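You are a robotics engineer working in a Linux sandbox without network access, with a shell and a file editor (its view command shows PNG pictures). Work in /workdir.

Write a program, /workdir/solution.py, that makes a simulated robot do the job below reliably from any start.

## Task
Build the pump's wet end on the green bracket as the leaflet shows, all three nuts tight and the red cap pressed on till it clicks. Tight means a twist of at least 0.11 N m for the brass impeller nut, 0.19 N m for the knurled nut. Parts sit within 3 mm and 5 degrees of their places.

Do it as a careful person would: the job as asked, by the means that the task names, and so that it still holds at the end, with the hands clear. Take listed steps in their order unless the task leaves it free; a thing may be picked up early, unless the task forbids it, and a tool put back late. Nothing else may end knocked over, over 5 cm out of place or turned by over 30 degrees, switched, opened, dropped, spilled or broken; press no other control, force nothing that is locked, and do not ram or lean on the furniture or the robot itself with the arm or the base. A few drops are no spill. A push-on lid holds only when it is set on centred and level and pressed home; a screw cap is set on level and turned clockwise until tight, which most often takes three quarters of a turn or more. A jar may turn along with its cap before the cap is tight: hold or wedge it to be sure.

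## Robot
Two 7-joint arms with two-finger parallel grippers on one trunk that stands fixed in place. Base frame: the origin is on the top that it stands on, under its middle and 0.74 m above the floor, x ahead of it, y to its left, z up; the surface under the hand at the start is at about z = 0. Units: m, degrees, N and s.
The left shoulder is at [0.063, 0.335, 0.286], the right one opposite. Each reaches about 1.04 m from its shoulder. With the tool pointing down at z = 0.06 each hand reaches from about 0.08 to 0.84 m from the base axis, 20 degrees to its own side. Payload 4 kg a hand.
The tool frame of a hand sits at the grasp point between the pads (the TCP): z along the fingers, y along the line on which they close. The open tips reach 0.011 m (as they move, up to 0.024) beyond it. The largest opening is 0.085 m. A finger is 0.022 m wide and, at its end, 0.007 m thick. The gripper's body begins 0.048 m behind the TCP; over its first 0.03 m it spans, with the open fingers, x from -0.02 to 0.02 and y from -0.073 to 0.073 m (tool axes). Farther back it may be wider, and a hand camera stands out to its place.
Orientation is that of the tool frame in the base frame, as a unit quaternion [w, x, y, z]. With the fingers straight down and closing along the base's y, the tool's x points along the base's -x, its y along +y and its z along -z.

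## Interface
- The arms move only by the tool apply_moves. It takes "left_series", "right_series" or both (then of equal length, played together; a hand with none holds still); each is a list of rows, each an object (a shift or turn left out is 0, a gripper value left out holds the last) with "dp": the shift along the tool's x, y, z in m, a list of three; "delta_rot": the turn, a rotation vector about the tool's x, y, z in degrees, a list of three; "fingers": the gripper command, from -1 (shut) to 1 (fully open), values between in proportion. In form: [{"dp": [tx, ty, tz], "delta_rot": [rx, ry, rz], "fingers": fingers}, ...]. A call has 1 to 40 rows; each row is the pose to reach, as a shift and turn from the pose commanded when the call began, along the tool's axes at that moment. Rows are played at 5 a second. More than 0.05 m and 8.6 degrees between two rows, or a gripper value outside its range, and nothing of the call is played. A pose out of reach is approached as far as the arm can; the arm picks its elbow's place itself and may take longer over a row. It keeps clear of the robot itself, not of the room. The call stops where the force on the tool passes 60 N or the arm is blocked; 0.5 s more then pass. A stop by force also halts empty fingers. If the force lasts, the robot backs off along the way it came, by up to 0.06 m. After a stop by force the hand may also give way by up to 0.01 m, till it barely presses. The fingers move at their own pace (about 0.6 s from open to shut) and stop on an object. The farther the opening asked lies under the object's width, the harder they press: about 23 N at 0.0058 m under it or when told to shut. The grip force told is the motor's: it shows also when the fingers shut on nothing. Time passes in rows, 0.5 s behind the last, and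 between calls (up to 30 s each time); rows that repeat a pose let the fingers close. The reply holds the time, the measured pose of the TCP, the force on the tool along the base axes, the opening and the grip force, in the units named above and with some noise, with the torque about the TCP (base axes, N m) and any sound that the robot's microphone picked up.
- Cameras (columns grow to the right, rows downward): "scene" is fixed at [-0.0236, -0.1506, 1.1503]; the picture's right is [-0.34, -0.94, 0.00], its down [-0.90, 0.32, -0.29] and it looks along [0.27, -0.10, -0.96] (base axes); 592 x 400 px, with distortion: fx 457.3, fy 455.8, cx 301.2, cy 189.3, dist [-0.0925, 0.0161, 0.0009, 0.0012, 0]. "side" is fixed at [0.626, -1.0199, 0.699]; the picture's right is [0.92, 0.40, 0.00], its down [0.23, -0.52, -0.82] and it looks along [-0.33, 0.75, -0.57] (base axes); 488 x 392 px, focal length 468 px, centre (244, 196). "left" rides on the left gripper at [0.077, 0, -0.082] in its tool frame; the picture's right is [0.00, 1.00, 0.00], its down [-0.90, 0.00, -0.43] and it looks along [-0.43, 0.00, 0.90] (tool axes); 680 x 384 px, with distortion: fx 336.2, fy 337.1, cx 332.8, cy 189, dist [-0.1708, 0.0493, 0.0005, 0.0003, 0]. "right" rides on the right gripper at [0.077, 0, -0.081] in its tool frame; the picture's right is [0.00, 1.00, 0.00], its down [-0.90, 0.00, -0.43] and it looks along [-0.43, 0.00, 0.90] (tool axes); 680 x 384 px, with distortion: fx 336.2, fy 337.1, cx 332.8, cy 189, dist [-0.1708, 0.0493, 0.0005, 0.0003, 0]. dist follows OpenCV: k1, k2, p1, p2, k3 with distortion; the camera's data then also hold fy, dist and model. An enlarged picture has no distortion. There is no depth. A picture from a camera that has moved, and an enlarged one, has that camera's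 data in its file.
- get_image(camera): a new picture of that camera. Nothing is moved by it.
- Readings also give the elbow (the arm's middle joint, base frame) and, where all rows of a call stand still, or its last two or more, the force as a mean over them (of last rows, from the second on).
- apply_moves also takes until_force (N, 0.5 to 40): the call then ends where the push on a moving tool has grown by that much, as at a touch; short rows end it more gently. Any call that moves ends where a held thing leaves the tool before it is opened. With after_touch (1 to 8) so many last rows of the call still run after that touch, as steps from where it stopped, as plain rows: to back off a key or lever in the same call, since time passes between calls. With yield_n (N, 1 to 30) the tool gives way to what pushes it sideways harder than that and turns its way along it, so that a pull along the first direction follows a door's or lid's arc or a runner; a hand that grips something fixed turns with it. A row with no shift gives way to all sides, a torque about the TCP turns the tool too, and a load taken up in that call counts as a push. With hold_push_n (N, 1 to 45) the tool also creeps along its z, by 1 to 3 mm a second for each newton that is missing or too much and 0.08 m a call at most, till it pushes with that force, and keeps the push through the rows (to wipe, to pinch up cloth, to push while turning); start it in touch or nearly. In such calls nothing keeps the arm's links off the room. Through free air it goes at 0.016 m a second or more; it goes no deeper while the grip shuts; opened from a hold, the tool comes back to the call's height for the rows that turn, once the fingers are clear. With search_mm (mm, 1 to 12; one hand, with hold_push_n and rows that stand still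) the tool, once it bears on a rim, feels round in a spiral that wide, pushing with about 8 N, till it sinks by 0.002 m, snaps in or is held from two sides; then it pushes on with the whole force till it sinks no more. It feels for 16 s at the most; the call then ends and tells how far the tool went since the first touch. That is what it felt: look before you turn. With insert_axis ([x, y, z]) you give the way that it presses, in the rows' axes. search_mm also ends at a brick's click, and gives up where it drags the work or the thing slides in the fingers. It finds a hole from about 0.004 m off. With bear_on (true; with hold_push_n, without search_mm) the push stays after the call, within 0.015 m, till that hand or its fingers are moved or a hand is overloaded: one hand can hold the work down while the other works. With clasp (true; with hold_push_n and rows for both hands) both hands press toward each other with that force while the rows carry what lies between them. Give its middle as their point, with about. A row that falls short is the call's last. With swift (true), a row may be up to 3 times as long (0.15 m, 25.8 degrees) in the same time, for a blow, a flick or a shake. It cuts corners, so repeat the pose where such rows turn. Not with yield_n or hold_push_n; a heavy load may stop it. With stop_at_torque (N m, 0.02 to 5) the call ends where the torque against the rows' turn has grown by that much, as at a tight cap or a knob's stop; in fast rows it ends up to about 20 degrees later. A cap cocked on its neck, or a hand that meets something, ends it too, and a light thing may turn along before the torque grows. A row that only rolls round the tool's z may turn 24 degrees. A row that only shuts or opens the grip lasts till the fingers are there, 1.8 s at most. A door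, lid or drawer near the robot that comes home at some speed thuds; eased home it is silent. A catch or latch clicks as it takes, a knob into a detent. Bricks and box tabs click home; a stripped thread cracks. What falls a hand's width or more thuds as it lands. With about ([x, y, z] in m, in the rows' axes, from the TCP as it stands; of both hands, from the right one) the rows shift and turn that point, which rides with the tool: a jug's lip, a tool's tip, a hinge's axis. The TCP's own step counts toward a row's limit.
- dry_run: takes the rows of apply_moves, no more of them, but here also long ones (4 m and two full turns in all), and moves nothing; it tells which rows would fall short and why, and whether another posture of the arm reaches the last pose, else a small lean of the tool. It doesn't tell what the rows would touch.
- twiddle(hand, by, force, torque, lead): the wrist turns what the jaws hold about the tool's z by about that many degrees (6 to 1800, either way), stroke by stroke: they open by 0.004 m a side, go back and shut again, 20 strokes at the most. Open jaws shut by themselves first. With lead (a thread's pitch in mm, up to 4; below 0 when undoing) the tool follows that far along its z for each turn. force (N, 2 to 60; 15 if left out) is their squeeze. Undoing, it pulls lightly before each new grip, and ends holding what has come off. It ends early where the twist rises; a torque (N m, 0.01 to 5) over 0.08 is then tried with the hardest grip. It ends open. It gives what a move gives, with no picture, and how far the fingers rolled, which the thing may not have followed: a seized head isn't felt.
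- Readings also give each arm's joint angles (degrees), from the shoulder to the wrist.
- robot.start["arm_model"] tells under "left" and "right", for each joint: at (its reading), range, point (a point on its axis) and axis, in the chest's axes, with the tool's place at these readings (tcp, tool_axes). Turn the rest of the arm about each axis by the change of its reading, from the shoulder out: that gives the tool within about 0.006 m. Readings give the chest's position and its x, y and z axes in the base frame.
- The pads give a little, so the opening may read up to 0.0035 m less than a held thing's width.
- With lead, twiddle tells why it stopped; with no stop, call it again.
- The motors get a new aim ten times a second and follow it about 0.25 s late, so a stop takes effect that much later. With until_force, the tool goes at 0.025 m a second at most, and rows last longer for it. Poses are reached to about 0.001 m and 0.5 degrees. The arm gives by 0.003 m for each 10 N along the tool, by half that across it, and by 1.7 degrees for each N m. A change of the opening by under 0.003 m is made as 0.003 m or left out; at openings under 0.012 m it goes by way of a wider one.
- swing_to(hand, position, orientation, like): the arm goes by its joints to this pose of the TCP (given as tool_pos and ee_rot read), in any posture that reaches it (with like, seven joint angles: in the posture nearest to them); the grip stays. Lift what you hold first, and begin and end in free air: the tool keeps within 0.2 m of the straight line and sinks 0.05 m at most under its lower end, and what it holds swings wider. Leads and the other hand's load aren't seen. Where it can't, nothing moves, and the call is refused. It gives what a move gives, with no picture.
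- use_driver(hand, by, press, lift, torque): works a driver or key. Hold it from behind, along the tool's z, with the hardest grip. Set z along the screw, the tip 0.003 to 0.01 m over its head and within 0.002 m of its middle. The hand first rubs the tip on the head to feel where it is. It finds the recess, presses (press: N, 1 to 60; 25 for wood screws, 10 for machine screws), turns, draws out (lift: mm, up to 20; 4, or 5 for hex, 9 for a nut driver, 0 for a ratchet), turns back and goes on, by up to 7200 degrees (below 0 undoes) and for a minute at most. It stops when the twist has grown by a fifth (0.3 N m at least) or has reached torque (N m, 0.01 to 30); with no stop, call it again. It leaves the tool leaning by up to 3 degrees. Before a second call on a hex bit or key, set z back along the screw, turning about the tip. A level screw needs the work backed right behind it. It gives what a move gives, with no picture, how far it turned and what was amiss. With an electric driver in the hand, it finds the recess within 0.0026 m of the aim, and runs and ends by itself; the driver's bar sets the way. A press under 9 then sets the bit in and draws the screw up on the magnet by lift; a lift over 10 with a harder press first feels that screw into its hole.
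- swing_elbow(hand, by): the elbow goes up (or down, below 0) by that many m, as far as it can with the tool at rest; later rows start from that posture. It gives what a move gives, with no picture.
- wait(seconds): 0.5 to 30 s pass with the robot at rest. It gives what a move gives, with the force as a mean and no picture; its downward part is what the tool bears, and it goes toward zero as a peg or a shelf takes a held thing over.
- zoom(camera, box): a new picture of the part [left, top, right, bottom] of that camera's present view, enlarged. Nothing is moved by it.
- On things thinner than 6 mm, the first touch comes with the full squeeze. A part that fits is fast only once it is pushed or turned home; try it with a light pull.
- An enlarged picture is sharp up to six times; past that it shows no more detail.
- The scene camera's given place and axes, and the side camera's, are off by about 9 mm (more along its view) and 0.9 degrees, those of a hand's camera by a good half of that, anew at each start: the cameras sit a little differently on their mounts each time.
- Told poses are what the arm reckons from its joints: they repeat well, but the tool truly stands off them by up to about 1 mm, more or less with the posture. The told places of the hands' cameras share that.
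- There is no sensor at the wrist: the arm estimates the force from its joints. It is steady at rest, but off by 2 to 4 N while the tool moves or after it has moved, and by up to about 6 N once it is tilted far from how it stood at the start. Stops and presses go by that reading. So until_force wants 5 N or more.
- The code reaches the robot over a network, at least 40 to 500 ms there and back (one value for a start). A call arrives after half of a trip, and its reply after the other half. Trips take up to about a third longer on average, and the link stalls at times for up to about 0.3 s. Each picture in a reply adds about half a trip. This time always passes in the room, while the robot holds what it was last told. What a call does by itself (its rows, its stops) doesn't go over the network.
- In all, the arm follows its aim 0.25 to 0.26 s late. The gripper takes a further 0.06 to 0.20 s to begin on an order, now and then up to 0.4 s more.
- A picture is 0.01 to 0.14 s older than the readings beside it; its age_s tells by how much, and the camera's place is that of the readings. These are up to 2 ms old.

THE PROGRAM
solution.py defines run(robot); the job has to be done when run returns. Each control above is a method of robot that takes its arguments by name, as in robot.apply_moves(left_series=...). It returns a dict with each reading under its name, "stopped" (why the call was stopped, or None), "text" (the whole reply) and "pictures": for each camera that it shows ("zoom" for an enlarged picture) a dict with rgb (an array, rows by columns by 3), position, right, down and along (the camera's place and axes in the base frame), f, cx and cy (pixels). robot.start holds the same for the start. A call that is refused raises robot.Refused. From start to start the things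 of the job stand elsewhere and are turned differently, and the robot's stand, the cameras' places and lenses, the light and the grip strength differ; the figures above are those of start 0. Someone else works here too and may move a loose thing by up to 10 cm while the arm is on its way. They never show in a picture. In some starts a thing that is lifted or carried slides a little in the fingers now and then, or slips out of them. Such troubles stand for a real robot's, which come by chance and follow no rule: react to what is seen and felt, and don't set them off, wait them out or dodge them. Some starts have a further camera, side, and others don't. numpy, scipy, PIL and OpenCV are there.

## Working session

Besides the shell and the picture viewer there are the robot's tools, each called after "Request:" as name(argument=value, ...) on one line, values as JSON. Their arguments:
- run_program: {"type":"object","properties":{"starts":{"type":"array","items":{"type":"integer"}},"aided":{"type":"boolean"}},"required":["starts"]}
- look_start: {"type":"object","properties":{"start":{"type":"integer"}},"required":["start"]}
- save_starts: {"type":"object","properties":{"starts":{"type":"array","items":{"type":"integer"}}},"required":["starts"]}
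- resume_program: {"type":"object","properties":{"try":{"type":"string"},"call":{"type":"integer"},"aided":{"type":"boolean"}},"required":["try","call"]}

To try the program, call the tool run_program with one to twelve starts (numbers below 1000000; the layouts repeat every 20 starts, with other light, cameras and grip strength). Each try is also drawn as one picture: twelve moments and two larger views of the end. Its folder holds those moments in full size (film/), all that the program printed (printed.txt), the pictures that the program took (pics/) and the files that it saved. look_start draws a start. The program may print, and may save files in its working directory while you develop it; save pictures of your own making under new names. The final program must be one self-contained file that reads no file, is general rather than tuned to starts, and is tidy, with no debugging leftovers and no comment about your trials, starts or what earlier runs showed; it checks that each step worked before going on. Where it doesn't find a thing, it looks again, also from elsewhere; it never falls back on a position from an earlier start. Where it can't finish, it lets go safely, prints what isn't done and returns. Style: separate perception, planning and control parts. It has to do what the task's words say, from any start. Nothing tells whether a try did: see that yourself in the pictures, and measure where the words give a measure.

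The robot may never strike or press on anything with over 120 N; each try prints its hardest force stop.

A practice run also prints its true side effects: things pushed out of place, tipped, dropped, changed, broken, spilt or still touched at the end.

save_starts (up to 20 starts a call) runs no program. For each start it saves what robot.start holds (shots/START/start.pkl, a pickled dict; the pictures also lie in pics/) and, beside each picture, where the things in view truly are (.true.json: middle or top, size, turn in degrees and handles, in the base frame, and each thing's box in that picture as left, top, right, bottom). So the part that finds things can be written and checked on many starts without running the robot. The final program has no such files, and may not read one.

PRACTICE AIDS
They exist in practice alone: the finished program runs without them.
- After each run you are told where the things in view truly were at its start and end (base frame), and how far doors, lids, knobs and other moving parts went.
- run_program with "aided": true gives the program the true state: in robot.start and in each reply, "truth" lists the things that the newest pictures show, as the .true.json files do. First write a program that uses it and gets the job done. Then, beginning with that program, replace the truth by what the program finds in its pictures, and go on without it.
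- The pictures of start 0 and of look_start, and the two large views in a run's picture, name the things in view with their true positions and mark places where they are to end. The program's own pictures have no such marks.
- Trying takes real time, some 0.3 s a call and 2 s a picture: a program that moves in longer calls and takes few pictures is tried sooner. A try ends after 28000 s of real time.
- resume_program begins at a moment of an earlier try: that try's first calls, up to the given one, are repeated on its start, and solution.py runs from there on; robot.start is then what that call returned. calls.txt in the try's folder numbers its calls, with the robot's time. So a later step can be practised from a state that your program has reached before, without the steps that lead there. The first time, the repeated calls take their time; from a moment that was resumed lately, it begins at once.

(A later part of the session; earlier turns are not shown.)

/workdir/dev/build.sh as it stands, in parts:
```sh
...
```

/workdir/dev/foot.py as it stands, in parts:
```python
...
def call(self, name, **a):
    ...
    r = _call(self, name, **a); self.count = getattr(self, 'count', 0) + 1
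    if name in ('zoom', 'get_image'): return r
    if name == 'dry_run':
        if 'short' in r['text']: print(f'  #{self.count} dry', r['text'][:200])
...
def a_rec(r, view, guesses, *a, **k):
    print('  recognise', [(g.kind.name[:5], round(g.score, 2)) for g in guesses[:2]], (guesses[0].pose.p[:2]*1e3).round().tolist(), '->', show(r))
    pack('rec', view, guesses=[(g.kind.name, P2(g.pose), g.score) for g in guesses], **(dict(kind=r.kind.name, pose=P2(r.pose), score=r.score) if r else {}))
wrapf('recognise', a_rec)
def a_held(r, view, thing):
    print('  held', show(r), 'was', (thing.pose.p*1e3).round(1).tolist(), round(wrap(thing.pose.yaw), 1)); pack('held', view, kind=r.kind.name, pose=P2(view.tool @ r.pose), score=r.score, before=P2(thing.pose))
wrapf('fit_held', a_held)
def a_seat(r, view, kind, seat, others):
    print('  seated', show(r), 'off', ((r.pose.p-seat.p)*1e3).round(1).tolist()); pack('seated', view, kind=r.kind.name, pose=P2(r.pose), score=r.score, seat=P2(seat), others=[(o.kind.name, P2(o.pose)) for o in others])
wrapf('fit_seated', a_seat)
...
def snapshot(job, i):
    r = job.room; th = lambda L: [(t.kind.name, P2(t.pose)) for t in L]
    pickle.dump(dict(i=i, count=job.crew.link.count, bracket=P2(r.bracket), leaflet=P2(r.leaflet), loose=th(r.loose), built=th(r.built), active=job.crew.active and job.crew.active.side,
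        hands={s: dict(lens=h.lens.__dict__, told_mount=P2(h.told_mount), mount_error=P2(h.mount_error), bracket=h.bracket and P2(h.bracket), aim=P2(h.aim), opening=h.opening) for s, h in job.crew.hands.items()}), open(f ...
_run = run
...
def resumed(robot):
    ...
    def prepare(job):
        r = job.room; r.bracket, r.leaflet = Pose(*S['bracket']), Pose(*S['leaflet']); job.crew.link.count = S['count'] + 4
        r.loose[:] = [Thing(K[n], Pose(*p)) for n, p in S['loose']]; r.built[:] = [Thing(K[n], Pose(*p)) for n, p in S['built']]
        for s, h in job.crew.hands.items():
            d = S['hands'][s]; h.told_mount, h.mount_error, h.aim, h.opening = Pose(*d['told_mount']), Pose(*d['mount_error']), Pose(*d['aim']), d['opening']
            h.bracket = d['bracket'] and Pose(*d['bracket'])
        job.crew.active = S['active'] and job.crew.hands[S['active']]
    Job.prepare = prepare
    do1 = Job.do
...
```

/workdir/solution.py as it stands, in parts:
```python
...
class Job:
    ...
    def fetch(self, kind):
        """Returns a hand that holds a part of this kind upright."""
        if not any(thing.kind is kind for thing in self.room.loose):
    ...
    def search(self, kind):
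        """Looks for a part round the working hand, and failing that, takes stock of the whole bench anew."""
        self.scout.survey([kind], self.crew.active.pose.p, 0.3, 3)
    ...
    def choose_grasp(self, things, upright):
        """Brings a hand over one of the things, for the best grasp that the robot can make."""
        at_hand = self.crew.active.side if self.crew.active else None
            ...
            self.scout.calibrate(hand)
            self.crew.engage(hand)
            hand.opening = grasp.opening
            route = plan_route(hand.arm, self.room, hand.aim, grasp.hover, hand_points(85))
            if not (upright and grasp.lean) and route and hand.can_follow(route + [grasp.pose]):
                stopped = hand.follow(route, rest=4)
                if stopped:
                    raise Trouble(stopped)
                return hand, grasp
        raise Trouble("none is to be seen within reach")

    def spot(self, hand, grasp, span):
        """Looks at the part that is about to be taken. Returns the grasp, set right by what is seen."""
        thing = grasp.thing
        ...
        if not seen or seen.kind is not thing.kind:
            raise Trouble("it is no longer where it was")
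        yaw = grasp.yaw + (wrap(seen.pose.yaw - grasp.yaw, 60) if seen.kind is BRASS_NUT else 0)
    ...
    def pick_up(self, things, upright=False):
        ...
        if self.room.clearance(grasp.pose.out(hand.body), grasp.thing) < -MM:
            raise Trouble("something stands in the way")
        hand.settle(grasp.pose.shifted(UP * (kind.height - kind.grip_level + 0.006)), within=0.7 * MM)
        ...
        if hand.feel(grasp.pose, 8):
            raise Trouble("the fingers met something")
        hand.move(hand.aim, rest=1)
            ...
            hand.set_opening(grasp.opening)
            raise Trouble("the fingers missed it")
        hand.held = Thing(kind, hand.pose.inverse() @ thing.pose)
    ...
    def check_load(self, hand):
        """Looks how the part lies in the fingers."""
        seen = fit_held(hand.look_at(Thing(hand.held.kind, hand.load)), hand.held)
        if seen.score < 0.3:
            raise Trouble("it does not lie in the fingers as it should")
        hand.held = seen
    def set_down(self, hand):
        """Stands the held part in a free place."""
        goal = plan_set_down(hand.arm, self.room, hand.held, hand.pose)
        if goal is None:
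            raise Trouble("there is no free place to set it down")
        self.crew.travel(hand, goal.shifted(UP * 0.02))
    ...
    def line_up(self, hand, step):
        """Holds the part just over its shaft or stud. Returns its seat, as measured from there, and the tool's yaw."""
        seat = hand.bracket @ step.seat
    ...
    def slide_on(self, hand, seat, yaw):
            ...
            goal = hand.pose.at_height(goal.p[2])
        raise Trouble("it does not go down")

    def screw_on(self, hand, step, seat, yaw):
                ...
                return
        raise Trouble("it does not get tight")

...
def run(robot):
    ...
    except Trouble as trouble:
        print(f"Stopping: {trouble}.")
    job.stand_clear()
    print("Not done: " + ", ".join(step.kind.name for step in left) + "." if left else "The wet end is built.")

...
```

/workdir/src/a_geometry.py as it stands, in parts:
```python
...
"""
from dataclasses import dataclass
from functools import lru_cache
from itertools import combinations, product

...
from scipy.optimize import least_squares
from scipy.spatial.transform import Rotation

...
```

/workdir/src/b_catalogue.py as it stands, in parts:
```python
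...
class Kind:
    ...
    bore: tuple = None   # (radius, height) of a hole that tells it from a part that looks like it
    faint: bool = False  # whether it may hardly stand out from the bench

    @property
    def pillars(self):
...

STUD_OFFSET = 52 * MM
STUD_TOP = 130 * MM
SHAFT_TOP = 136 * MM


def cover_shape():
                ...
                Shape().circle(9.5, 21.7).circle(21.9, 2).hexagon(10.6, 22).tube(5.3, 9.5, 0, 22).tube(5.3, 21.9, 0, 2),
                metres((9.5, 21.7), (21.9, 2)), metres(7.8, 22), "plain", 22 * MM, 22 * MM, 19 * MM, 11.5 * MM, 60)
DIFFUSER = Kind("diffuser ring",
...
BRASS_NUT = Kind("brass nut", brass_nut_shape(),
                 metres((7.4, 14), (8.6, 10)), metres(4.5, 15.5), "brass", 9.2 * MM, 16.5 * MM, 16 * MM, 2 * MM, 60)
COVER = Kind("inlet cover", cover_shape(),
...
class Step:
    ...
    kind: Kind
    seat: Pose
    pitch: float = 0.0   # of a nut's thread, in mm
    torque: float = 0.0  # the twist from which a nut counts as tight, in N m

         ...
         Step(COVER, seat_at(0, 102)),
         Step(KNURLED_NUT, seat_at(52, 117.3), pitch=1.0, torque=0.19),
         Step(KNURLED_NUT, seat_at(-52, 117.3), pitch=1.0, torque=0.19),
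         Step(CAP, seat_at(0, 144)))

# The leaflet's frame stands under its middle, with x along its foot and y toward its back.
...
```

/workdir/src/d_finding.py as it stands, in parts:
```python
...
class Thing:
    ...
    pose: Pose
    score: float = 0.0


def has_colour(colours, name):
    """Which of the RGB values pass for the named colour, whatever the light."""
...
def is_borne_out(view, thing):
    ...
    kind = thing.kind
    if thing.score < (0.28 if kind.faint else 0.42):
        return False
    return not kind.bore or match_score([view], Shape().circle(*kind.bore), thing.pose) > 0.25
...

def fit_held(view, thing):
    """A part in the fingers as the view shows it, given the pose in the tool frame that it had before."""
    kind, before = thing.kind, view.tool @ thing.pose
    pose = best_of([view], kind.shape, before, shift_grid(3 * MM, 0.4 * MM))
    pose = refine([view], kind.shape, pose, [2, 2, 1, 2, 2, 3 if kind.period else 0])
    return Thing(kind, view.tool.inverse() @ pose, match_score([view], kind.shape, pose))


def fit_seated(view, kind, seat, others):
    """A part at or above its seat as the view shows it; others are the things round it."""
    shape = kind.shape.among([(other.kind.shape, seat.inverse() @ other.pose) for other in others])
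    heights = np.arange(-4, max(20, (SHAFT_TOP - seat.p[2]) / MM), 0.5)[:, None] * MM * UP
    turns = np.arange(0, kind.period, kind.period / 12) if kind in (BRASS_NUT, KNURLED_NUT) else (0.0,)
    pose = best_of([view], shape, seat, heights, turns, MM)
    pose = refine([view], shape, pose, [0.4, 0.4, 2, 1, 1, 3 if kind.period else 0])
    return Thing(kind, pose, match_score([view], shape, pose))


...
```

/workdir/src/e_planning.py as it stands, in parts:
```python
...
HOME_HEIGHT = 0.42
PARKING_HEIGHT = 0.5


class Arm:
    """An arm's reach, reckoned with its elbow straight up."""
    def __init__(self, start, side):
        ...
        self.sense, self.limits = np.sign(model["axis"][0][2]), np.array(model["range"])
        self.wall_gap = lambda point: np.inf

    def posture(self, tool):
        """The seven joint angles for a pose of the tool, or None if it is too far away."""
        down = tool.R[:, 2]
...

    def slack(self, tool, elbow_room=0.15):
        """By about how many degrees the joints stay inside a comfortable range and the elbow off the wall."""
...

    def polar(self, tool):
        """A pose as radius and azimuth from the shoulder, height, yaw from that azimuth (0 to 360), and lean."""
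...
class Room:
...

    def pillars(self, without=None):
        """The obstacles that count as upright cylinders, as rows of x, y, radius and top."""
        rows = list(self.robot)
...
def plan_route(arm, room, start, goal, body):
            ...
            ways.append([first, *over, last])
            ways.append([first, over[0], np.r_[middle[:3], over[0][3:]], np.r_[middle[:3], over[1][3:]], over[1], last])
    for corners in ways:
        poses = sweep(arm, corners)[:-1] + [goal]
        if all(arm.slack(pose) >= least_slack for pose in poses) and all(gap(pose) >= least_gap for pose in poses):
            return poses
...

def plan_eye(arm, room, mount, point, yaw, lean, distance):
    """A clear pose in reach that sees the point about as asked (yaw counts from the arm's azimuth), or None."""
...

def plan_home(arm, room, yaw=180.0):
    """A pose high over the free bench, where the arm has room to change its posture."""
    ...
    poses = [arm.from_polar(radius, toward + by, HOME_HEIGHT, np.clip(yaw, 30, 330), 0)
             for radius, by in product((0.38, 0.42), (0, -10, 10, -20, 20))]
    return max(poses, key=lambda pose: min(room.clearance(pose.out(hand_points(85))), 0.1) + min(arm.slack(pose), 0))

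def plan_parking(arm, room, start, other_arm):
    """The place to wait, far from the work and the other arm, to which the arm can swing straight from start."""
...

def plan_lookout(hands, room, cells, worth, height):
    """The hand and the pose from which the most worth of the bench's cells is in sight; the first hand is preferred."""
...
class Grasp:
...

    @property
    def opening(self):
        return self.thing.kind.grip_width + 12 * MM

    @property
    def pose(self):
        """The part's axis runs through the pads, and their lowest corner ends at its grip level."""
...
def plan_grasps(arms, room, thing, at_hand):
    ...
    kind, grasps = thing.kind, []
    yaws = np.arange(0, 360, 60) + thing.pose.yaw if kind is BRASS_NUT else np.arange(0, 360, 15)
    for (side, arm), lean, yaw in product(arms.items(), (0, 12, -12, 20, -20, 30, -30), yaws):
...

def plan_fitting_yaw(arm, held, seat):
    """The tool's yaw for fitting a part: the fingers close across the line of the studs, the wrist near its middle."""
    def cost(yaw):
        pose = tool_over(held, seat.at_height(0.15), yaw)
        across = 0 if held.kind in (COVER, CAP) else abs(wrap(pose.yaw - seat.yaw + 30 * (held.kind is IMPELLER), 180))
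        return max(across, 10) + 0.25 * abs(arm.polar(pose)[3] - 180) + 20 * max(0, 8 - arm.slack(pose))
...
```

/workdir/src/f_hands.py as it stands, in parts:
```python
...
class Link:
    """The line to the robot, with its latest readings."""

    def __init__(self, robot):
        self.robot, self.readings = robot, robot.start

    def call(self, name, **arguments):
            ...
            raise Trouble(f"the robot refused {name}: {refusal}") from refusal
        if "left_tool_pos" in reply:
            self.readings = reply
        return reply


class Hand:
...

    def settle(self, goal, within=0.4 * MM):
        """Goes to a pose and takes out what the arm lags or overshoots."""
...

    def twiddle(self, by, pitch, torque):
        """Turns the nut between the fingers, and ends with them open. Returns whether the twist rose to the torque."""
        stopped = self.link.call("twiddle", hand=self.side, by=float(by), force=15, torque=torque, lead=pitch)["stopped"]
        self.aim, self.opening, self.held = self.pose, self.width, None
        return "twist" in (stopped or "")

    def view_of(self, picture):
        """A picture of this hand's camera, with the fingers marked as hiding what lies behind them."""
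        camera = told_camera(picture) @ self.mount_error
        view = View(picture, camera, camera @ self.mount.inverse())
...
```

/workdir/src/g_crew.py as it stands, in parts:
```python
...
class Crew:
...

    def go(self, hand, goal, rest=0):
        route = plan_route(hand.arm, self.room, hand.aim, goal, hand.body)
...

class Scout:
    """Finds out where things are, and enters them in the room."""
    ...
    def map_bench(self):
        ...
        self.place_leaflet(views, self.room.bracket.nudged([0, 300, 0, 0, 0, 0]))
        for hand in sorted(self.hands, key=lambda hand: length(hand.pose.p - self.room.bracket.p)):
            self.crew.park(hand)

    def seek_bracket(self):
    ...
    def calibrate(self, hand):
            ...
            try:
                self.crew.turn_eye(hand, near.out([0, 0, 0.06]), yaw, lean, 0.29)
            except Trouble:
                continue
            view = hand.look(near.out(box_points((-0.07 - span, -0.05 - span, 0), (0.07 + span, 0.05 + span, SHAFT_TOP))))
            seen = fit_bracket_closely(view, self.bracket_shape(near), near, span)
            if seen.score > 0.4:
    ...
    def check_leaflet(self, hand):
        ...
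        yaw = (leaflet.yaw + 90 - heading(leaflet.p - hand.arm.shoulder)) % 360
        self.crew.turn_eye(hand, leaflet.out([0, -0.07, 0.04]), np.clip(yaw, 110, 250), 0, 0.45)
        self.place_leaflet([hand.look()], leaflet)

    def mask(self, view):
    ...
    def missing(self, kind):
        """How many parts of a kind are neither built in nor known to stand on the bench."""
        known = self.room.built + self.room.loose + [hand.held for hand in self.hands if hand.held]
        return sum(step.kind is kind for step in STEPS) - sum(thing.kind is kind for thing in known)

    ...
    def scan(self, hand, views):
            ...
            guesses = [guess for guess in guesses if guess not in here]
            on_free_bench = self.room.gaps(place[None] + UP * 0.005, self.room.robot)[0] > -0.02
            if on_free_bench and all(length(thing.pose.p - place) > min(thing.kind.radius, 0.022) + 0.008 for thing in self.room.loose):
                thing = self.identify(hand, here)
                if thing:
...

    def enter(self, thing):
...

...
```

```bash
cd /workdir; cat > dev/s1.py <<'P'
exec(open('/workdir/dev/ov.py').read()); exec(open('/workdir/dev/truth.py').read())
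import os
rows=[]
for run in map(int,sys.argv[1:]):
    for e in loadall(run):
        if e['tag']=='rec' and e.get('kind')=='knurled nut':
            T=[t for t in truth(e['start']%20) if t['name']=='knurled nut']
            d=min([np.hypot(*(np.array(t['centre'][:2])-e['pose'][0][:2])) for t in T]+[9])
            rows.append((d<.012,e['start'],round(e['score'],2),round(e['camera'][0][2],2),(e['pose'][0][:2]*1e3).round().tolist(),len(T)))
print('true',sorted((r[2],r[1]) for r in rows if r[0]))
print('false',[r[1:] for r in rows if not r[0]])
P
python dev/s1.py 11 12 13 15; grep -h "  held" runs/01[2-5]*/trace.txt | cut -c1-120 | awk 'NR%1==0' | head -50
```

```text
true [(0.34, 6), (0.5, 12), (0.53, 6), (0.58, 6), (0.62, 6), (0.62, 12), (0.64, 6), (0.64, 12), (0.64, 12), (0.65, 6), (0.65, 12), (0.67, 12), (0.69, 6), (0.69, 12), (0.69, 12), (0.7, 6), (0.7, 12), (0.75, 12), (0.75, 12), (0.8, 12)]
false [(12, 0.31, 0.51, [392.0, -138.0], 2), (12, 0.29, 0.41, [35.0, 31.0], 2)]
  held ceramic seal ring [0.0, -0.3, 25.3] yaw=119.9 tilt=0.4 s=0.73 was [0.1, 0.0, 25.5] 119.9
  held spring seal [0.3, -0.2, 25.5] yaw=134.8 tilt=0.6 s=0.74 was [0.4, 0.0, 25.7] 134.8
  held seal chamber [-0.4, -0.3, 33.3] yaw=-74.8 tilt=0.2 s=0.69 was [-0.4, 0.0, 33.2] -74.8
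  held impeller [0.4, -0.4, 35.1] yaw=-97.0 tilt=0.6 s=0.57 was [0.1, 0.0, 35.3] -96.8
  held diffuser ring [0.2, -0.2, 30.9] yaw=-135.0 tilt=0.2 s=0.76 was [-0.1, 0.0, 30.7] -135.0
  held impeller [1.3, -0.3, 35.9] yaw=-146.0 tilt=0.2 s=0.55 was [1.1, 0.0, 36.1] -145.9
  held diffuser ring [-0.1, 0.1, 31.5] yaw=105.1 tilt=0.2 s=0.74 was [-0.9, 0.0, 31.3] 105.1
  held impeller [1.9, 0.0, 34.0] yaw=89.0 tilt=2.0 s=0.63 was [-1.0, 0.0, 35.3] 88.4
  held brass nut [-0.4, -0.3, 25.8] yaw=119.7 tilt=0.0 s=0.47 was [-0.7, 0.0, 26.2] 120.0
  held inlet cover [0.0, -0.1, 53.0] yaw=-115.9 tilt=0.2 s=0.69 was [0.2, 0.0, 53.0] -116.1
  held knurled nut [-0.1, -0.1, 31.9] yaw=147.1 tilt=0.7 s=0.66 was [-0.1, 0.0, 31.8] 147.1
  held knurled nut [-0.2, -0.1, 31.8] yaw=-170.3 tilt=0.2 s=0.77 was [-0.1, 0.0, 31.8] -170.1
  held ceramic seal ring [-0.0, -0.1, 25.4] yaw=-89.8 tilt=0.4 s=0.77 was [0.1, 0.0, 25.3] -89.8
  held spring seal [0.5, -0.1, 25.1] yaw=89.7 tilt=1.4 s=0.94 was [0.4, 0.0, 25.4] 89.7
  held seal chamber [-0.1, -0.1, 32.6] yaw=-0.3 tilt=0.2 s=0.85 was [0.5, 0.0, 32.9] -0.3
  held impeller [1.2, -0.3, 35.1] yaw=137.7 tilt=1.8 s=0.71 was [0.1, 0.0, 35.6] 137.7
  held diffuser ring [0.4, 0.5, 32.4] yaw=120.0 tilt=0.4 s=0.76 was [-0.3, 0.0, 32.3] 120.0
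  held impeller [0.3, -0.3, 36.5] yaw=166.2 tilt=1.1 s=0.67 was [-0.2, 0.0, 36.0] 165.9
  held impeller [-0.2, -0.3, 35.8] yaw=101.3 tilt=1.1 s=0.66 was [-0.2, 0.0, 35.7] 100.3
  held diffuser ring [-0.2, 0.4, 31.6] yaw=-149.8 tilt=0.4 s=0.74 was [-0.2, 0.0, 31.5] -149.8
  held impeller [-0.1, -0.1, 35.8] yaw=151.1 tilt=0.8 s=0.72 was [-0.5, 0.0, 35.2] 151.1
  held brass nut [0.6, -0.1, 25.6] yaw=119.9 tilt=0.2 s=0.51 was [0.0, 0.0, 25.5] 120.0
  held inlet cover [-0.2, 0.0, 52.7] yaw=176.4 tilt=0.2 s=0.75 was [-0.1, 0.0, 53.0] 176.5
  held knurled nut [1.5, 0.5, 32.3] yaw=99.7 tilt=0.4 s=0.35 was [0.9, 0.0, 31.8] 100.2
  held knurled nut [0.7, 0.4, 32.2] yaw=102.8 tilt=0.3 s=0.71 was [0.1, 0.0, 32.2] 102.8
```

```bash
cd /workdir; cp -r src tmp/src_v1; cat > tmp/e.py <<'P'
exec(open('/workdir/dev/ed.py').read())
# catalogue
sub('b','''    faint: bool = False  # whether it may hardly stand out from the bench
''','''    faint: bool = False  # whether it may hardly stand out from the bench
    flats: bool = False  # whether it is taken across the flats of a hexagon
''')
sub('b','22 * MM, 22 * MM, 19 * MM, 11.5 * MM, 60)','22 * MM, 22 * MM, 18 * MM, 11.5 * MM, 60,\n                flats=True)')
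sub('b','16 * MM, 2 * MM, 60)','16 * MM, 2 * MM, 60,\n                 flats=True)')
# finding
sub('d','''    score: float = 0.0


def has_colour''','''    score: float = 1.0

    @property
    def is_sure(self):
        return self.score >= 0.42


def has_colour''')
sub('d','''    if thing.score < (0.28 if kind.faint else 0.42):
''','''    if not (thing.is_sure or kind.faint and thing.score > 0.28):
''')
cut('d','def fit_held','def fit_seated','''def fit_held(view, thing):
    """A part in the fingers as the view shows it, given the pose in the tool frame from which it may have slid."""
    kind, before = thing.kind, view.tool @ thing.pose
    in_place = best_of([view], kind.shape, before, shift_grid(1.6 * MM, 0.4 * MM))
    slides = shift_grid(6 * MM, 0.5 * MM, view.tool.R.T[::2]) + view.tool.R[:, 2] * 3 * MM
    pads = view.tool.out([0, 0, tip_reach(kind.grip_width) - 4 * MM])
    fits = []
    for swing in (None, 0, -5, 5, -11, 11):
        swivel = turn(view.tool.R[:, 1] * (swing or 0))
        swung = Pose(pads + swivel @ (before.p - pads), swivel @ before.R)
        pose = in_place if swing is None else best_of([view], kind.shape, swung, slides)
        pose = refine([view], kind.shape, pose, [2, 2, 1, 2, 2, 3 if kind.period else 0])
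        fits.append(Thing(kind, view.tool.inverse() @ pose, match_score([view], kind.shape, pose)))
    return max(fits, key=lambda fit: fit.score + 0.08 * (fit is fits[0]))


''')
# planning
sub('e','''PARKING_HEIGHT = 0.5

''','''PARKING_HEIGHT = 0.5
ARM_SPACING = 0.19     # the least distance between the middle lines of the two arms

''')
sub('e','''        self.wall_gap = lambda point: np.inf
''','''        self.wall_gap = lambda point: np.inf
        self.neighbour = np.full((1, 3), 9.0)  # points along the other arm
        self.parking = None
''')
cut('e','    def slack(self','    def polar','''    def elbow(self, angles):
        return self.shoulder + self.upper * turn(direction(self.sense * angles[0] + 90) * angles[1])[:, 2]

    def skeleton(self, elbow, tool):
        """Points along the arm and in its camera."""
        joints = np.array([self.shoulder, elbow, *tool.out([[0, 0, -self.wrist_to_tcp], [0, 0, 0], [0.07, 0, -0.14]])])
        share = np.array([0, 0.25, 0.5, 0.75])[:, None, None]
        return np.vstack([(joints[:3] + share * (joints[1:4] - joints[:3])).reshape(-1, 3), joints[3:]])

    def slack(self, tool, elbow_room=0.15):
        """By about how many degrees the arm stays inside a comfortable range, off the wall and off the other arm."""
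        angles = self.posture(tool)
        if angles is None:
            return -90.0
        low, high = self.limits[:, 0] + [5, 5, 0, 20, 85, 125, 15], self.limits[:, 1] - [5, 5, 0, 3, 85, 5, 15]
        elbow = self.elbow(angles)
        room = min(self.wall_gap(elbow) - elbow_room, cdist(self.skeleton(elbow, tool), self.neighbour).min() - ARM_SPACING)
        return float(min(np.minimum(angles - low, high - angles).min(), np.degrees(room / self.upper)))

''')
sub('a','from scipy.spatial.transform','from scipy.spatial.distance import cdist\nfrom scipy.spatial.transform')
sub('e','''            ways.append([first, over[0], np.r_[middle[:3], over[0][3:]], np.r_[middle[:3], over[1][3:]], over[1], last])
''','''            ways.append([first, over[0], np.r_[middle[:3], over[0][3:]], np.r_[middle[:3], over[1][3:]], over[1], last])
    raised = [end + [0, 0, 0.06, 0, 0] for end in (first, last)]
    ways += [[first, raised[0], *way[1:-1], *raised[1:count], last] for count in (1, 2) for way in ways[1:]]
''')
cut('e','def plan_eye','def plan_home','''def plan_eyes(arm, room, mount, point, yaw, lean, distance):
    """Clear poses in reach that see the point about as asked (yaw counts from the arm's azimuth), best first."""
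    azimuth = heading(point - arm.shoulder)
    changes = sorted(product((0, -20, 20, -45, 45, -90, 90), (0, -10, 10, -20, 20, -35, 35), (0, -0.04, 0.05)),
                     key=lambda change: abs(change[0]) / 2 + abs(change[1]) + abs(change[2]) * 300)
    for by_yaw, by_lean, by_distance in changes:
        pose = eye_pose(mount, point, azimuth + yaw + by_yaw, lean + by_lean, distance + by_distance)
        if arm.slack(pose) > 3 and room.clearance(pose.out(hand_points(85))) > 0.03:
            yield pose


''')
sub('e','for radius, by in product((0.38, 0.42), (0, -10, 10, -20, 20))]','for by, radius in product((0, -10, 10, -20, 20, -35, 35), (0.38, 0.42, 0.32))]')
cut('e','def plan_parking','def plan_lookout','''def plan_parking(arm, room, other_arm):
    """The place to wait, far from the work and the other arm, to which the arm can swing straight from its home."""
    best, best_gap = plan_home(arm, room), 0.0
    home = arm.polar(best)
    for azimuth in range(-120, 121, 10):
        way = sweep(arm, [home, np.array([0.3, azimuth, PARKING_HEIGHT, 180, 0])])
        gap = length((way[-1].p - room.bracket.p)[:2]) + length((way[-1].p - other_arm.shoulder)[:2])
        if gap > best_gap and all(arm.slack(pose, 0.08) > 0 and room.clearance(pose.out(hand_points(85))) > 0.06 for pose in way):
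            best, best_gap = way[-1], gap
    return best


''')
sub('e','if kind is BRASS_NUT else np.arange(0, 360, 15)','if kind.flats else np.arange(0, 360, 15)')
sub('e','''pose.yaw - seat.yaw + 30 * (held.kind is IMPELLER), 180))''','''pose.yaw - bracket.yaw, 180))''')
sub('e','def plan_fitting_yaw(arm, held, seat):','def plan_fitting_yaw(arm, held, seat, bracket):')
# hands
cut('f','    def twiddle','    def view_of','''    def twiddle(self, by, pitch, torque):
        """Turns the nut between the fingers, and ends with them open. Returns whether the twist rose to the torque."""
        stopped = self.link.call("twiddle", hand=self.side, by=float(by), force=15, torque=torque, lead=pitch)["stopped"]
        self.aim, self.opening, self.held = self.pose, self.width, None
        if stopped and "twist" not in stopped:
            raise Trouble(stopped)
        return bool(stopped)

''')
sub('f','''    def settle(self''','''    def lower(self, goal, force, deep_enough, step=0.01):
        """Feels its way down toward the goal. Returns False if it is stopped twice at the same height, above deep_enough."""
        last = np.inf
        for _ in range(4):
            if not self.feel(goal, force, step) or self.pose.p[2] < deep_enough:
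                return True
            if abs(self.pose.p[2] - last) < MM:
                break
            last = self.pose.p[2]
            self.move(goal.at_height(last + 3 * MM), rest=1)
        return False

    def settle(self''')
sub('f','''    @property
    def mount(self):''','''    @property
    def skeleton(self):
        return self.arm.skeleton(np.array(self.reading("elbow")), self.pose)

    @property
    def mount(self):''')
sub('f','''        if "left_tool_pos" in reply:
            self.readings = reply
''','''        if "left_tool_pos" in reply:
            self.readings = reply
        self.sounds += str(reply.get("heard") or "")
''')
sub('f','''        self.robot, self.readings = robot, robot.start
''','''        self.robot, self.readings, self.sounds = robot, robot.start, ""
''')
sub('f','with its latest readings."""','with its latest readings and the sounds that it has heard."""')
# crew
cut('g','    def go(self','class Scout','''    def other(self, hand):
        return next(other for other in self.hands.values() if other is not hand)

    def go(self, hand, goal, rest=0):
        route = plan_route(hand.arm, self.room, hand.aim, goal, hand.body)
        stopped = hand.follow(route, rest) if route else "there is no clear way"
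        if stopped:
            raise Trouble(stopped)

    def try_to_go(self, hand, goal, beyond=()):
        """Goes to the goal, and comes to rest there, if the robot can get there and to the poses beyond it."""
        route = plan_route(hand.arm, self.room, hand.aim, goal, hand_points(85))
        if not route or not hand.can_follow(route + list(beyond)):
            return False
        stopped = hand.follow(route, rest=4)
        if stopped:
            raise Trouble(stopped)
        return True

    def go_home(self, hand):
        """Takes a hand high over the bench, and there brings its elbow up again if it has wandered."""
        home = plan_home(hand.arm, self.room, hand.arm.polar(hand.aim)[3])
        self.go(hand, home)
        if hand.is_twisted:
            hand.swing(home)

    def park(self, hand):
        self.go_home(hand)
        hand.swing(hand.arm.parking)
        self.active = None

    def park_both(self):
        """Gives each arm its place to wait and takes it there, the one that is in the other's way first."""
        waiting = sorted(self.hands.values(), key=lambda hand: length(hand.pose.p - self.room.bracket.p))
        for hand in waiting:
            hand.arm.parking = plan_parking(hand.arm, self.room, self.other(hand).arm)
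        for _ in range(6):
            hand = waiting.pop(0)
            hand.arm.neighbour = self.other(hand).skeleton
            try:
                self.park(hand)
            except Trouble:
                waiting.append(hand)
            if not waiting:
                for hand in self.hands.values():
                    hand.arm.neighbour = self.other(hand).skeleton
                return
        raise Trouble("the arms cannot get out of each other's way")

    def engage(self, hand):
        """Makes this the working hand, with its elbow well up."""
        if self.active is not hand:
            if self.active:
                self.park(self.active)
            hand.arm.neighbour = self.other(hand).skeleton
            hand.swing(plan_home(hand.arm, self.room))
            self.active = hand
        elif hand.is_twisted and not hand.held:
            self.go_home(hand)

    def travel(self, hand, goal, rest=0):
        self.engage(hand)
        self.go(hand, goal, rest)

    def turn_eye(self, hand, point, yaw, lean, distance):
        """Turns the hand's camera on a point, from about the side that is asked. Returns whether that could be done."""
        self.engage(hand)
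        poses = plan_eyes(hand.arm, self.room, hand.mount, point, yaw, lean, distance)
        return any(self.try_to_go(hand, pose) for pose in islice(poses, 8))


''')
sub('a','import combinations, product','import combinations, islice, product')
sub('g','''        for hand in sorted(self.hands, key=lambda hand: length(hand.pose.p - self.room.bracket.p)):
            self.crew.park(hand)
''','''        self.crew.park_both()
''')
sub('g','''            try:
                self.crew.turn_eye(hand, near.out([0, 0, 0.06]), yaw, lean, 0.29)
            except Trouble:
                continue
''','''            if not self.crew.turn_eye(hand, near.out([0, 0, 0.06]), yaw, lean, 0.29):
                continue
''')
sub('g','''        self.crew.turn_eye(hand, leaflet.out([0, -0.07, 0.04]), np.clip(yaw, 110, 250), 0, 0.45)
        self.place_leaflet([hand.look()], leaflet)
''','''        if self.crew.turn_eye(hand, leaflet.out([0, -0.07, 0.04]), np.clip(yaw, 110, 250), 0, 0.45):
            self.place_leaflet([hand.look()], leaflet)
''')
sub('g','''        known = self.room.built + self.room.loose + [hand.held for hand in self.hands if hand.held]
''','''        known = self.room.built + self.room.known() + [hand.held for hand in self.hands if hand.held]
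''')
sub('e','''    def pillars(self, without=None):
        """The obst''','''    def known(self, kind=None):
        """The loose parts, of one kind or of any, about which there is no doubt."""
        return [thing for thing in self.loose if thing.is_sure and kind in (None, thing.kind)]

    def pillars(self, without=None):
        """The obst''')
cut('g','            on_free_bench =','    def survey','''            on_free_bench = self.room.gaps(place[None] + UP * 0.005, self.room.robot)[0] > -0.02
            is_new = all(length(thing.pose.p - place) > min(thing.kind.radius, 0.022) + 0.008 for thing in self.room.known())
            thing = self.identify(hand, here) if on_free_bench and is_new else None
            if thing:
                self.enter(thing)

    def enter(self, thing):
        """Adds a part to the room. If that makes one too many, the nearest of the others has been moved there."""
        distance = lambda other: length(other.pose.p - thing.pose.p)
        self.room.loose = [other for other in self.room.loose if other.is_sure or distance(other) > 0.02]
        others = self.room.known(thing.kind)
        if thing.is_sure and others and self.missing(thing.kind) <= 0:
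            self.room.loose.remove(min(others, key=distance))
        self.room.loose.append(thing)

''')
sub('g','''            self.crew.travel(hand, pose, rest=4)
            views = [hand.zoom(box) for box in tile_boxes(hand.lens.size)]
            self.scan(hand, views)
            eye, spread = views[0].camera.p, ring_points(0.025, 0.01, 6)
            shown = np.any([view.shows(view.pixels(cells[:, None] + spread)).all(1) for view in views], axis=0)
            worth[shown & self.room.in_sight(eye, cells) & (np.linalg.norm((cells - eye)[:, :2], axis=1) < eye[2])] *= 0.02
            worth[np.linalg.norm((cells - eye)[:, :2], axis=1) < eye[2]] *= 0.7
''','''            self.crew.engage(hand)
            eye = (pose @ hand.mount).p
            near = np.linalg.norm((cells - eye)[:, :2], axis=1) < eye[2]
            worth[near] *= 0.7
            if self.crew.try_to_go(hand, pose):
                views = [hand.zoom(box) for box in tile_boxes(hand.lens.size)]
                self.scan(hand, views)
                patches = cells[:, None] + ring_points(0.025, 0.01, 6)
                shown = np.any([view.shows(view.pixels(patches)).all(1) for view in views], axis=0)
                worth[near & shown & self.room.in_sight(eye, cells)] *= 0.02
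''')
P
python tmp/e.py
cat > src/h_job.py <<'P'
# ======================================================================================
# Control: fetching the parts
# ======================================================================================

class Picker:
    """Takes parts from the bench."""

    def __init__(self, crew, scout):
        self.crew, self.scout, self.room = crew, scout, crew.room

    def fetch(self, kind):
        """Returns a hand that holds a part of this kind upright."""
        if not self.room.known(kind):
            self.search(kind)
        grasp = self.pick_up(self.room.known(kind) or [thing for thing in self.room.loose if thing.kind is kind])
        if grasp.lean:
            self.pick_up([self.set_down(self.crew.active)], upright=True)
        return self.crew.active

    def search(self, kind):
        """Looks for a part round the working hand, and failing that, takes stock of the whole bench anew."""
        self.scout.survey([kind], self.crew.active.pose.p, 0.3, 3)
        if not any(thing.kind is kind for thing in self.room.loose):
            self.crew.go_home(self.crew.active)
            self.room.loose.clear()
            self.scout.survey(PARTS, self.room.bracket.p, 0.34, 14)

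    def approach(self, things, upright):
        """Brings a hand over one of the things, for the best grasp that the robot can make."""
        at_hand = self.crew.active.side if self.crew.active else None
        grasps = [grasp for thing in things for grasp in plan_grasps(self.crew.arms, self.room, thing, at_hand)]
        grasps = sorted((grasp for grasp in grasps if not (upright and grasp.lean)), key=lambda grasp: grasp.cost)
        for grasp in grasps[:40]:
            hand = self.crew.hands[grasp.side]
            self.scout.calibrate(hand)
            self.crew.engage(hand)
            hand.opening = grasp.opening
            if self.crew.try_to_go(hand, grasp.hover, [grasp.pose]):
                return hand, grasp
        self.room.loose = [thing for thing in self.room.loose if thing not in things]
        raise Trouble("none is to be seen within reach")

    def spot(self, hand, grasp, span):
        """Looks at the part that is about to be taken. Returns the grasp, set right by what is seen."""
        thing = grasp.thing
        seen = recognise(hand.look_at(thing, span + 2 * MM), [thing], span)
        self.room.loose = [other for other in self.room.loose if other is not thing]
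        if seen:
            self.scout.enter(seen)
        if not seen or seen.kind is not thing.kind:
            raise Trouble("it is no longer where it was")
        yaw = grasp.yaw + (wrap(seen.pose.yaw - grasp.yaw, 60) if seen.kind.flats else 0)
        return Grasp(seen, grasp.side, yaw, grasp.lean)

    def pick_up(self, things, upright=False):
        hand, grasp = self.approach(things, upright)
        kind = grasp.thing.kind
        grasp = self.spot(hand, grasp, 8 * MM)
        self.scout.scan(hand, [hand.look()])
        if self.room.clearance(grasp.pose.out(hand.body), grasp.thing) < -MM:
            raise Trouble("something stands in the way")
        hand.settle(grasp.pose.shifted(UP * (kind.height - kind.grip_level + 0.006)), within=0.7 * MM)
        grasp = self.spot(hand, grasp, 3 * MM)
        if not hand.lower(grasp.pose, 8, grasp.pose.p[2] + MM):
            raise Trouble("the fingers met something")
        hand.move(hand.aim, rest=1)
        thing = self.spot(hand, grasp, 2 * MM).thing
        hand.set_opening(0)
        if abs(hand.width - kind.grip_width) > 4 * MM:
            hand.set_opening(grasp.opening)
            raise Trouble("the fingers missed it")
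        self.room.loose.remove(thing)
        hand.held = Thing(kind, hand.pose.inverse() @ thing.pose)
        hand.held.pose.p[1] = 0
        hand.move(grasp.hover)
        return grasp

    def set_down(self, hand):
        """Stands the held part in a free place."""
        goal = plan_set_down(hand.arm, self.room, hand.held, hand.pose)
        if goal is None:
            raise Trouble("there is no free place to set it down")
        self.crew.travel(hand, goal.shifted(UP * 0.02))
        hand.lower(goal.shifted(-UP * 3 * MM), 6, goal.p[2] + 1.5 * MM, step=0.005)
        thing = Thing(hand.held.kind, Pose.upright(hand.load.p * [1, 1, 0], hand.load.yaw))
        hand.let_go()
        self.room.loose.append(thing)
        hand.move(hand.aim.shifted(UP * HOVER))
        return thing


# ======================================================================================
# Control: fitting the parts
# ======================================================================================

OVER_THE_WORK = 0.18        # the height of a hand that looks at the work
LOWEST_TURNING_TIPS = 0.128  # lower than this, fingers that turn a knurled nut would meet the cover's inlet


class Fitter:
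    """Puts parts on the bracket and makes them fast."""

    def __init__(self, crew, scout):
        self.crew, self.scout, self.room = crew, scout, crew.room

    def check_load(self, hand):
        """Looks how the part lies in the fingers."""
        seen = fit_held(hand.look_at(Thing(hand.held.kind, hand.load), 8 * MM), hand.held)
        if seen.score < (0.25 if seen.kind.faint else 0.35):
            raise Trouble("it does not lie in the fingers as it should")
        hand.held = seen
        if (Pose.tool([0, 0, 0], 0) @ seen.pose).tilt > (4 if seen.kind in (BRASS_NUT, KNURLED_NUT) else 9):
            raise Trouble("it lies askew in the fingers")

    def line_up(self, hand, step):
        """Holds the part just over its shaft or stud. Returns its seat, as measured from there, and the tool's yaw."""
        seat = hand.bracket @ step.seat
        yaw = plan_fitting_yaw(hand.arm, hand.held, seat, hand.bracket)
        hand.move(hand.aim.at_height(max(hand.aim.p[2], tool_over(hand.held, seat.at_height(step.entry + 0.012), yaw).p[2]))
                  if length((hand.load.p - seat.p)[:2]) < 0.02 else hand.aim)
        self.crew.travel(hand, tool_over(hand.held, seat.at_height(step.entry + 0.015), yaw), rest=4)
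        self.check_load(hand)
        view = hand.look(hand.bracket.out(box_points((-0.07, -0.05, 0), (0.07, 0.05, SHAFT_TOP))))
        view.cover(hand.load.out(step.kind.hull))
        seat = refit_bracket(view, self.scout.bracket_shape(hand.bracket), hand.bracket) @ step.seat
        hand.settle(tool_over(hand.held, seat.at_height(step.entry + 0.004), yaw))
        return seat, yaw

    def put_on(self, hand, step):
        """Lowers the held part onto its shaft or stud and leaves it there."""
        for _ in range(3):
            seat, yaw = self.line_up(hand, step)
            way = self.start_nut if step.pitch else self.slide_on
            if way(hand, step, seat, yaw):
                return
        raise Trouble("it does not go down")

    def slide_on(self, hand, step, seat, yaw):
        """Lowers the part as far as the shaft lets the hand go, and lets it go there. Returns whether it went down."""
        goal = tool_over(hand.held, seat.shifted(-UP * 1.5 * MM), yaw)
        goal = goal.at_height(max(goal.p[2], SHAFT_TOP - PALM_BEHIND_TCP + 1.5 * MM))
        deep_enough = tool_over(hand.held, seat.at_height(step.entry - MM), yaw).p[2] if step.kind is CAP else goal.p[2] + 3.5 * MM
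        if not hand.lower(goal, 10, deep_enough):
            hand.follow([hand.aim], rest=2, hold_push_n=9, search_mm=2)
            if not hand.lower(hand.pose.at_height(goal.p[2]), 10, deep_enough):
                return False
        hand.let_go()
        return True

    def start_nut(self, hand, step, seat, yaw):
        """Sets the nut on its thread and gives it its first turns. Returns whether it went onto the thread."""
        deep_enough = tool_over(hand.held, seat.at_height(step.entry - 2.2 * MM), yaw).p[2]
        if not hand.lower(tool_over(hand.held, seat, yaw), 7, deep_enough, step=0.004):
            return False
        hand.twiddle(900, step.pitch, 1.3 * step.torque)
        return True

    def rise(self, hand):
        hand.move(hand.aim.at_height(max(OVER_THE_WORK, hand.aim.p[2] + 0.02)), rest=4)

    def go_over(self, hand, step):
        """Brings the empty hand to where it looks down on a seat."""
        seat = hand.bracket @ step.seat
        nothing = Thing(step.kind, Pose.tool([0, 0, 0], 0).inverse())
        yaw = plan_fitting_yaw(hand.arm, nothing, seat, hand.bracket)
        hand.opening = min(WIDEST, step.kind.grip_width + 12 * MM)
        self.crew.travel(hand, Pose.tool(seat.at_height(max(OVER_THE_WORK, seat.p[2] + 0.06)).p, yaw), rest=4)

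    def examine(self, hand, step):
        """The part as it is seen on or over its seat, or None."""
        seat = hand.bracket @ step.seat
        others = [thing for thing in self.room.built if length(thing.pose.p - seat.p) > MM or thing.kind is not step.kind]
        seen = fit_seated(hand.look_at(Thing(step.kind, seat), 0.012), step.kind, seat, others)
        return seen if seen.score > (0.19 if step.kind.faint else 0.35) else None

    def reach_for_nut(self, hand, step, to_go):
        """Sets the open fingers round the nut, to turn it down to so far over its seat. Returns how far it has to sink."""
        hand.move(hand.aim, rest=2)
        nut = self.examine(hand, step)
        if nut is None:
            raise Trouble("it is not on its thread")
        seat = hand.bracket @ step.seat
        sink = nut.pose.p[2] - seat.p[2] - to_go
        yaw = hand.pose.yaw + (wrap(nut.pose.yaw - hand.pose.yaw, 60) if step.kind.flats else 0)
        goal = Grasp(Thing(step.kind, seat.at_height(nut.pose.p[2])), hand.side, yaw, 0).pose
        if step.kind is KNURLED_NUT:
            lowest = LOWEST_TURNING_TIPS + tip_reach(step.kind.grip_width) + np.clip(sink, 0, 2.5 * MM)
            goal = goal.at_height(max(goal.p[2], lowest))
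        if hand.pose.p[2] > goal.p[2] + 4 * MM and not hand.lower(goal, 8, goal.p[2] + 2 * MM):
            raise Trouble("the fingers met something")
        hand.settle(goal, within=0.7 * MM)
        return sink

    def run_down(self, hand, step):
        """Turns a nut down till it is about to bear."""
        for _ in range(6):
            by = 360 * self.reach_for_nut(hand, step, 0) / (step.pitch * MM)
            if by < 90 or hand.twiddle(min(by, 900), step.pitch, 1.3 * step.torque):
                return
        raise Trouble("it does not run down")

    def tighten(self, hand, step):
        """Turns a nut till it twice withstands more twist than it has to."""
        for _ in range(7):
            by = 360 * self.reach_for_nut(hand, step, 0) / (step.pitch * MM)
            if hand.twiddle(np.clip(by + 360, 360, 900), step.pitch, 1.3 * step.torque):
                if any(hand.twiddle(60, step.pitch, factor * step.torque) for factor in (1.7, 1.3)):
                    return
        raise Trouble("it does not get tight")

    def press_home(self, hand, step):
        """Presses the cap down with the shut fingers, till it clicks."""
        seat = hand.bracket @ step.seat
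        hand.move(Pose.tool(seat.at_height(step.entry + CAP.height + 0.006 + tip_reach(0)).p, hand.pose.yaw))
        hand.set_opening(0.016)
        hand.feel(hand.aim.shifted(-UP * 0.04), 38, step=0.002)
        hand.move(hand.aim.shifted(UP * 0.015))
        hand.set_opening(WIDEST)


# ======================================================================================
# Control: the job
# ======================================================================================

ATTEMPTS = 8


class Job:
    """Goes through the steps of the leaflet."""

    def __init__(self, robot):
        self.crew = Crew(robot)
        self.scout, self.room = Scout(self.crew), self.crew.room
        self.picker, self.fitter = Picker(self.crew, self.scout), Fitter(self.crew, self.scout)

    def persist(self, name, action):
        """Tries an action till it works, getting clear after each failure."""
        for _ in range(ATTEMPTS):
            try:
                return action()
            except Trouble as trouble:
                print(f"Trouble with the {name}: {trouble}.")
                self.get_clear()
        raise Trouble(f"the {name} could not be managed")

    def get_clear(self):
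        """Lifts the working hand away from what it was at, and sets down what it holds."""
        hand = self.crew.active
        if hand:
            with suppress(Trouble):
                if not hand.held and hand.width < 0.01:
                    hand.set_opening(0.03)
                hand.follow(straight(hand.aim, hand.aim.at_height(max(hand.aim.p[2] + 0.02, 0.2))))
                if hand.held:
                    self.picker.set_down(hand)

    def prepare(self):
        self.scout.map_bench()
        self.persist("survey", lambda: self.scout.survey(PARTS, self.room.bracket.p, HOME_HEIGHT, 8))

    def do(self, step):
        self.offered = False
        self.persist(step.kind.name, lambda: self.fit(step))

    def fit(self, step):
        """Gets a part onto its seat, unless an earlier attempt has left it there, and makes it fast."""
        hand, fitter = self.crew.active, self.fitter
        if self.offered:
            fitter.go_over(hand, step)
        if not (self.offered and fitter.examine(hand, step)):
            self.offered = False
            hand = self.picker.fetch(step.kind)
            self.offered = True
            fitter.put_on(hand, step)
        if step.kind is CAP:
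            fitter.press_home(hand, step)
        elif step.kind is BRASS_NUT:
            fitter.tighten(hand, step)
        elif step.kind is KNURLED_NUT:
            fitter.run_down(hand, step)
        fitter.rise(hand)
        fitter.examine(hand, step)
        self.room.built.append(Thing(step.kind, hand.bracket @ step.seat))
        if step is COVER_NUTS[-1]:
            for nut in COVER_NUTS[::-1]:
                self.persist(nut.kind.name, lambda: self.make_tight(nut))

    def make_tight(self, step):
        hand = self.crew.active
        self.fitter.go_over(hand, step)
        self.fitter.tighten(hand, step)
        self.fitter.rise(hand)

    def stand_clear(self):
        self.get_clear()
        if self.crew.active:
            with suppress(Trouble):
                self.crew.go_home(self.crew.active)


def run(robot):
    job, left = Job(robot), list(STEPS)
    try:
        job.prepare()
        while left:
            job.do(left[0])
            left.pop(0)
    except Trouble as trouble:
        print(f"Stopping: {trouble}.")
    job.stand_clear()
    print("Not done: " + ", ".join(step.kind.name for step in left) + "." if left else "The wet end is built.")
P
cat > tmp/e.py <<'P'
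exec(open('/workdir/dev/ed.py').read())
sub('a','from dataclasses','from contextlib import suppress\nfrom dataclasses')
sub('b','''    seat: Pose
    pitch''','''    seat: Pose
    entry: float = SHAFT_TOP  # the height of the tip that the part goes over
    pitch''')
sub('b','''    pitch: float = 0.0   # of a nut's thread, in mm
    torque: float = 0.0  # the''','''    pitch: float = 0.0        # of a nut's thread, in mm
    torque: float = 0.0       # the''')
sub('b','''         Step(KNURLED_NUT, seat_at(52, 117.3), pitch=1.0, torque=0.19),
         Step(KNURLED_NUT, seat_at(-52, 117.3), pitch=1.0, torque=0.19),
         Step(CAP, seat_at(0, 144)))
''','''         Step(KNURLED_NUT, seat_at(52, 117.3), STUD_TOP, pitch=1.0, torque=0.19),
         Step(KNURLED_NUT, seat_at(-52, 117.3), STUD_TOP, pitch=1.0, torque=0.19),
         Step(CAP, seat_at(0, 144), INLET_TOP))
COVER_NUTS = [step for step in STEPS if step.kind is KNURLED_NUT]
''')
sub('b','STUD_OFFSET = 52 * MM\n','')
sub('b','SHAFT_TOP = 136 * MM\n','SHAFT_TOP = 136 * MM\nINLET_TOP = 156 * MM\n')
P
python tmp/e.py; dev/build.sh dev/dbg.py dev/foot.py; grep -n "robot" -A3 src/e_planning.py | head -30
```

```text
1950 solution.py
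88:        self.robot = [(0, 0, 0.05, 0.11), (-0.01, 0, 0.025, 1.2)] + [(*arm.shoulder[:2], 0.075, 0.36) for arm in arms]
89-        for arm in arms:
90-            arm.wall_gap = self.wall_gap
91-
--
101:        rows = list(self.robot)
102-        for thing in [Thing(BRACKET, self.bracket)] + self.built + self.loose:
103-            if thing is not without:
104-                rows += [(*thing.pose.out([x, y, 0])[:2], r, thing.pose.p[2] + top) for x, y, r, top in thing.kind.pillars]
--
129:        return cells[self.gaps(cells + UP * 0.005, self.robot) > 0.005]
130-
131-    def in_sight(self, eye, cells):
132:        """Which cells neither the furniture nor the robot's own stand hides from an eye."""
133-        rays = cells[:, None] + (eye - cells)[:, None] * np.linspace(0.04, 0.7, 10)[:, None]
134:        return (self.gaps(rays.reshape(-1, 3), self.robot).reshape(len(cells), -1) > 0).all(1)
135-
136-
137-def straight(start, goal, step=0.04, angle=7.0):
```

```bash
cd /workdir; cat > tmp/e.py <<'P'
exec(open('/workdir/dev/ed.py').read())
cut('h','        hand.move(hand.aim.at_height(max(hand.aim.p[2], tool_over','        self.crew.travel(hand, tool_over','')
sub('h','''            if way(hand, step, seat, yaw):
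                return
''','''            if way(hand, step, seat, yaw):
                return
            hand.move(hand.aim.shifted(UP * (step.entry + 0.015 - hand.load.p[2])))
''')
sub('h','''        if step is COVER_NUTS[-1]:
            for nut in COVER_NUTS[::-1]:
                self.persist(nut.kind.name, lambda: self.make_tight(nut))
''','')
sub('h','''        self.persist(step.kind.name, lambda: self.fit(step))
''','''        self.persist(step.kind.name, partial(self.fit, step))
        for nut in COVER_NUTS[::-1] if step is COVER_NUTS[-1] else ():
            self.persist(nut.kind.name, partial(self.make_tight, nut))
''')
sub('a','import lru_cache','import lru_cache, partial')
f='/workdir/dev/foot.py'
sub(f,'''        job.crew.active = S['active']''','''        for s, h in job.crew.hands.items():
            o = job.crew.other(h); h.arm.parking = Pose(*S['hands'][s]['parking']) if 'parking' in S['hands'][s] else plan_parking(h.arm, r, o.arm)
        for s, h in job.crew.hands.items():
            o = job.crew.other(h).arm; h.arm.neighbour = o.skeleton(o.elbow(o.posture(o.parking)), o.parking)
        job.crew.active = S['active']''')
sub(f,"aim=P2(h.aim), opening=h.opening)","aim=P2(h.aim), opening=h.opening, parking=P2(h.arm.parking))")
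sub(f,"[(t.kind.name, P2(t.pose)) for t in L]","[(t.kind.name, P2(t.pose), t.score) for t in L]")
sub(f,"[Thing(K[n], Pose(*p)) for n, p in S['loose']]","[Thing(K[n], Pose(*p), *s) for n, p, *s in S['loose']]")
sub(f,"[Thing(K[n], Pose(*p)) for n, p in S['built']]","[Thing(K[n], Pose(*p)) for n, p, *s in S['built']]")
sub(f,"""    if name in ('zoom', 'get_image'): return r
""","""    if r.get('truth'): globals()['TRUTH'] = r['truth']
    if name in ('zoom', 'get_image'): return r
""")
sub(f,"def a_held(r, view, thing):\n","""TRUTH = None
def true_near(kind, pose):
    T = TRUTH['things'] if isinstance(TRUTH, dict) else TRUTH or []
    mid = pose.out([0, 0, kind.height / 2])
    T = [t for t in T if kind.name.split()[0] in t['name']]
    if not T: return ''
    t = min(T, key=lambda t: length(np.array(t['centre']) - mid))
    return f" | true-est {((np.array(t['centre']) - mid)*1e3).round(1).tolist()} tilt {t.get('tilt')}"
def a_held(r, view, thing):
""")
sub(f,"round(wrap(thing.pose.yaw), 1)); pack","round(wrap(thing.pose.yaw), 1), true_near(r.kind, view.tool @ r.pose)); pack")
sub(f,"((r.pose.p-seat.p)*1e3).round(1).tolist()); pack","((r.pose.p-seat.p)*1e3).round(1).tolist(), true_near(kind, r.pose)); pack")
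sub(f,"'->', show(r))","'->', show(r), true_near(r.kind, r.pose) if r else true_near(guesses[0].kind, guesses[0].pose))")
P
python tmp/e.py; echo "RESUME='/workdir/runs/015_start12/state10.pkl'" > tmp/res.py; dev/build.sh dev/dbg.py tmp/res.py dev/foot.py
```

```text
1964 solution.py
```

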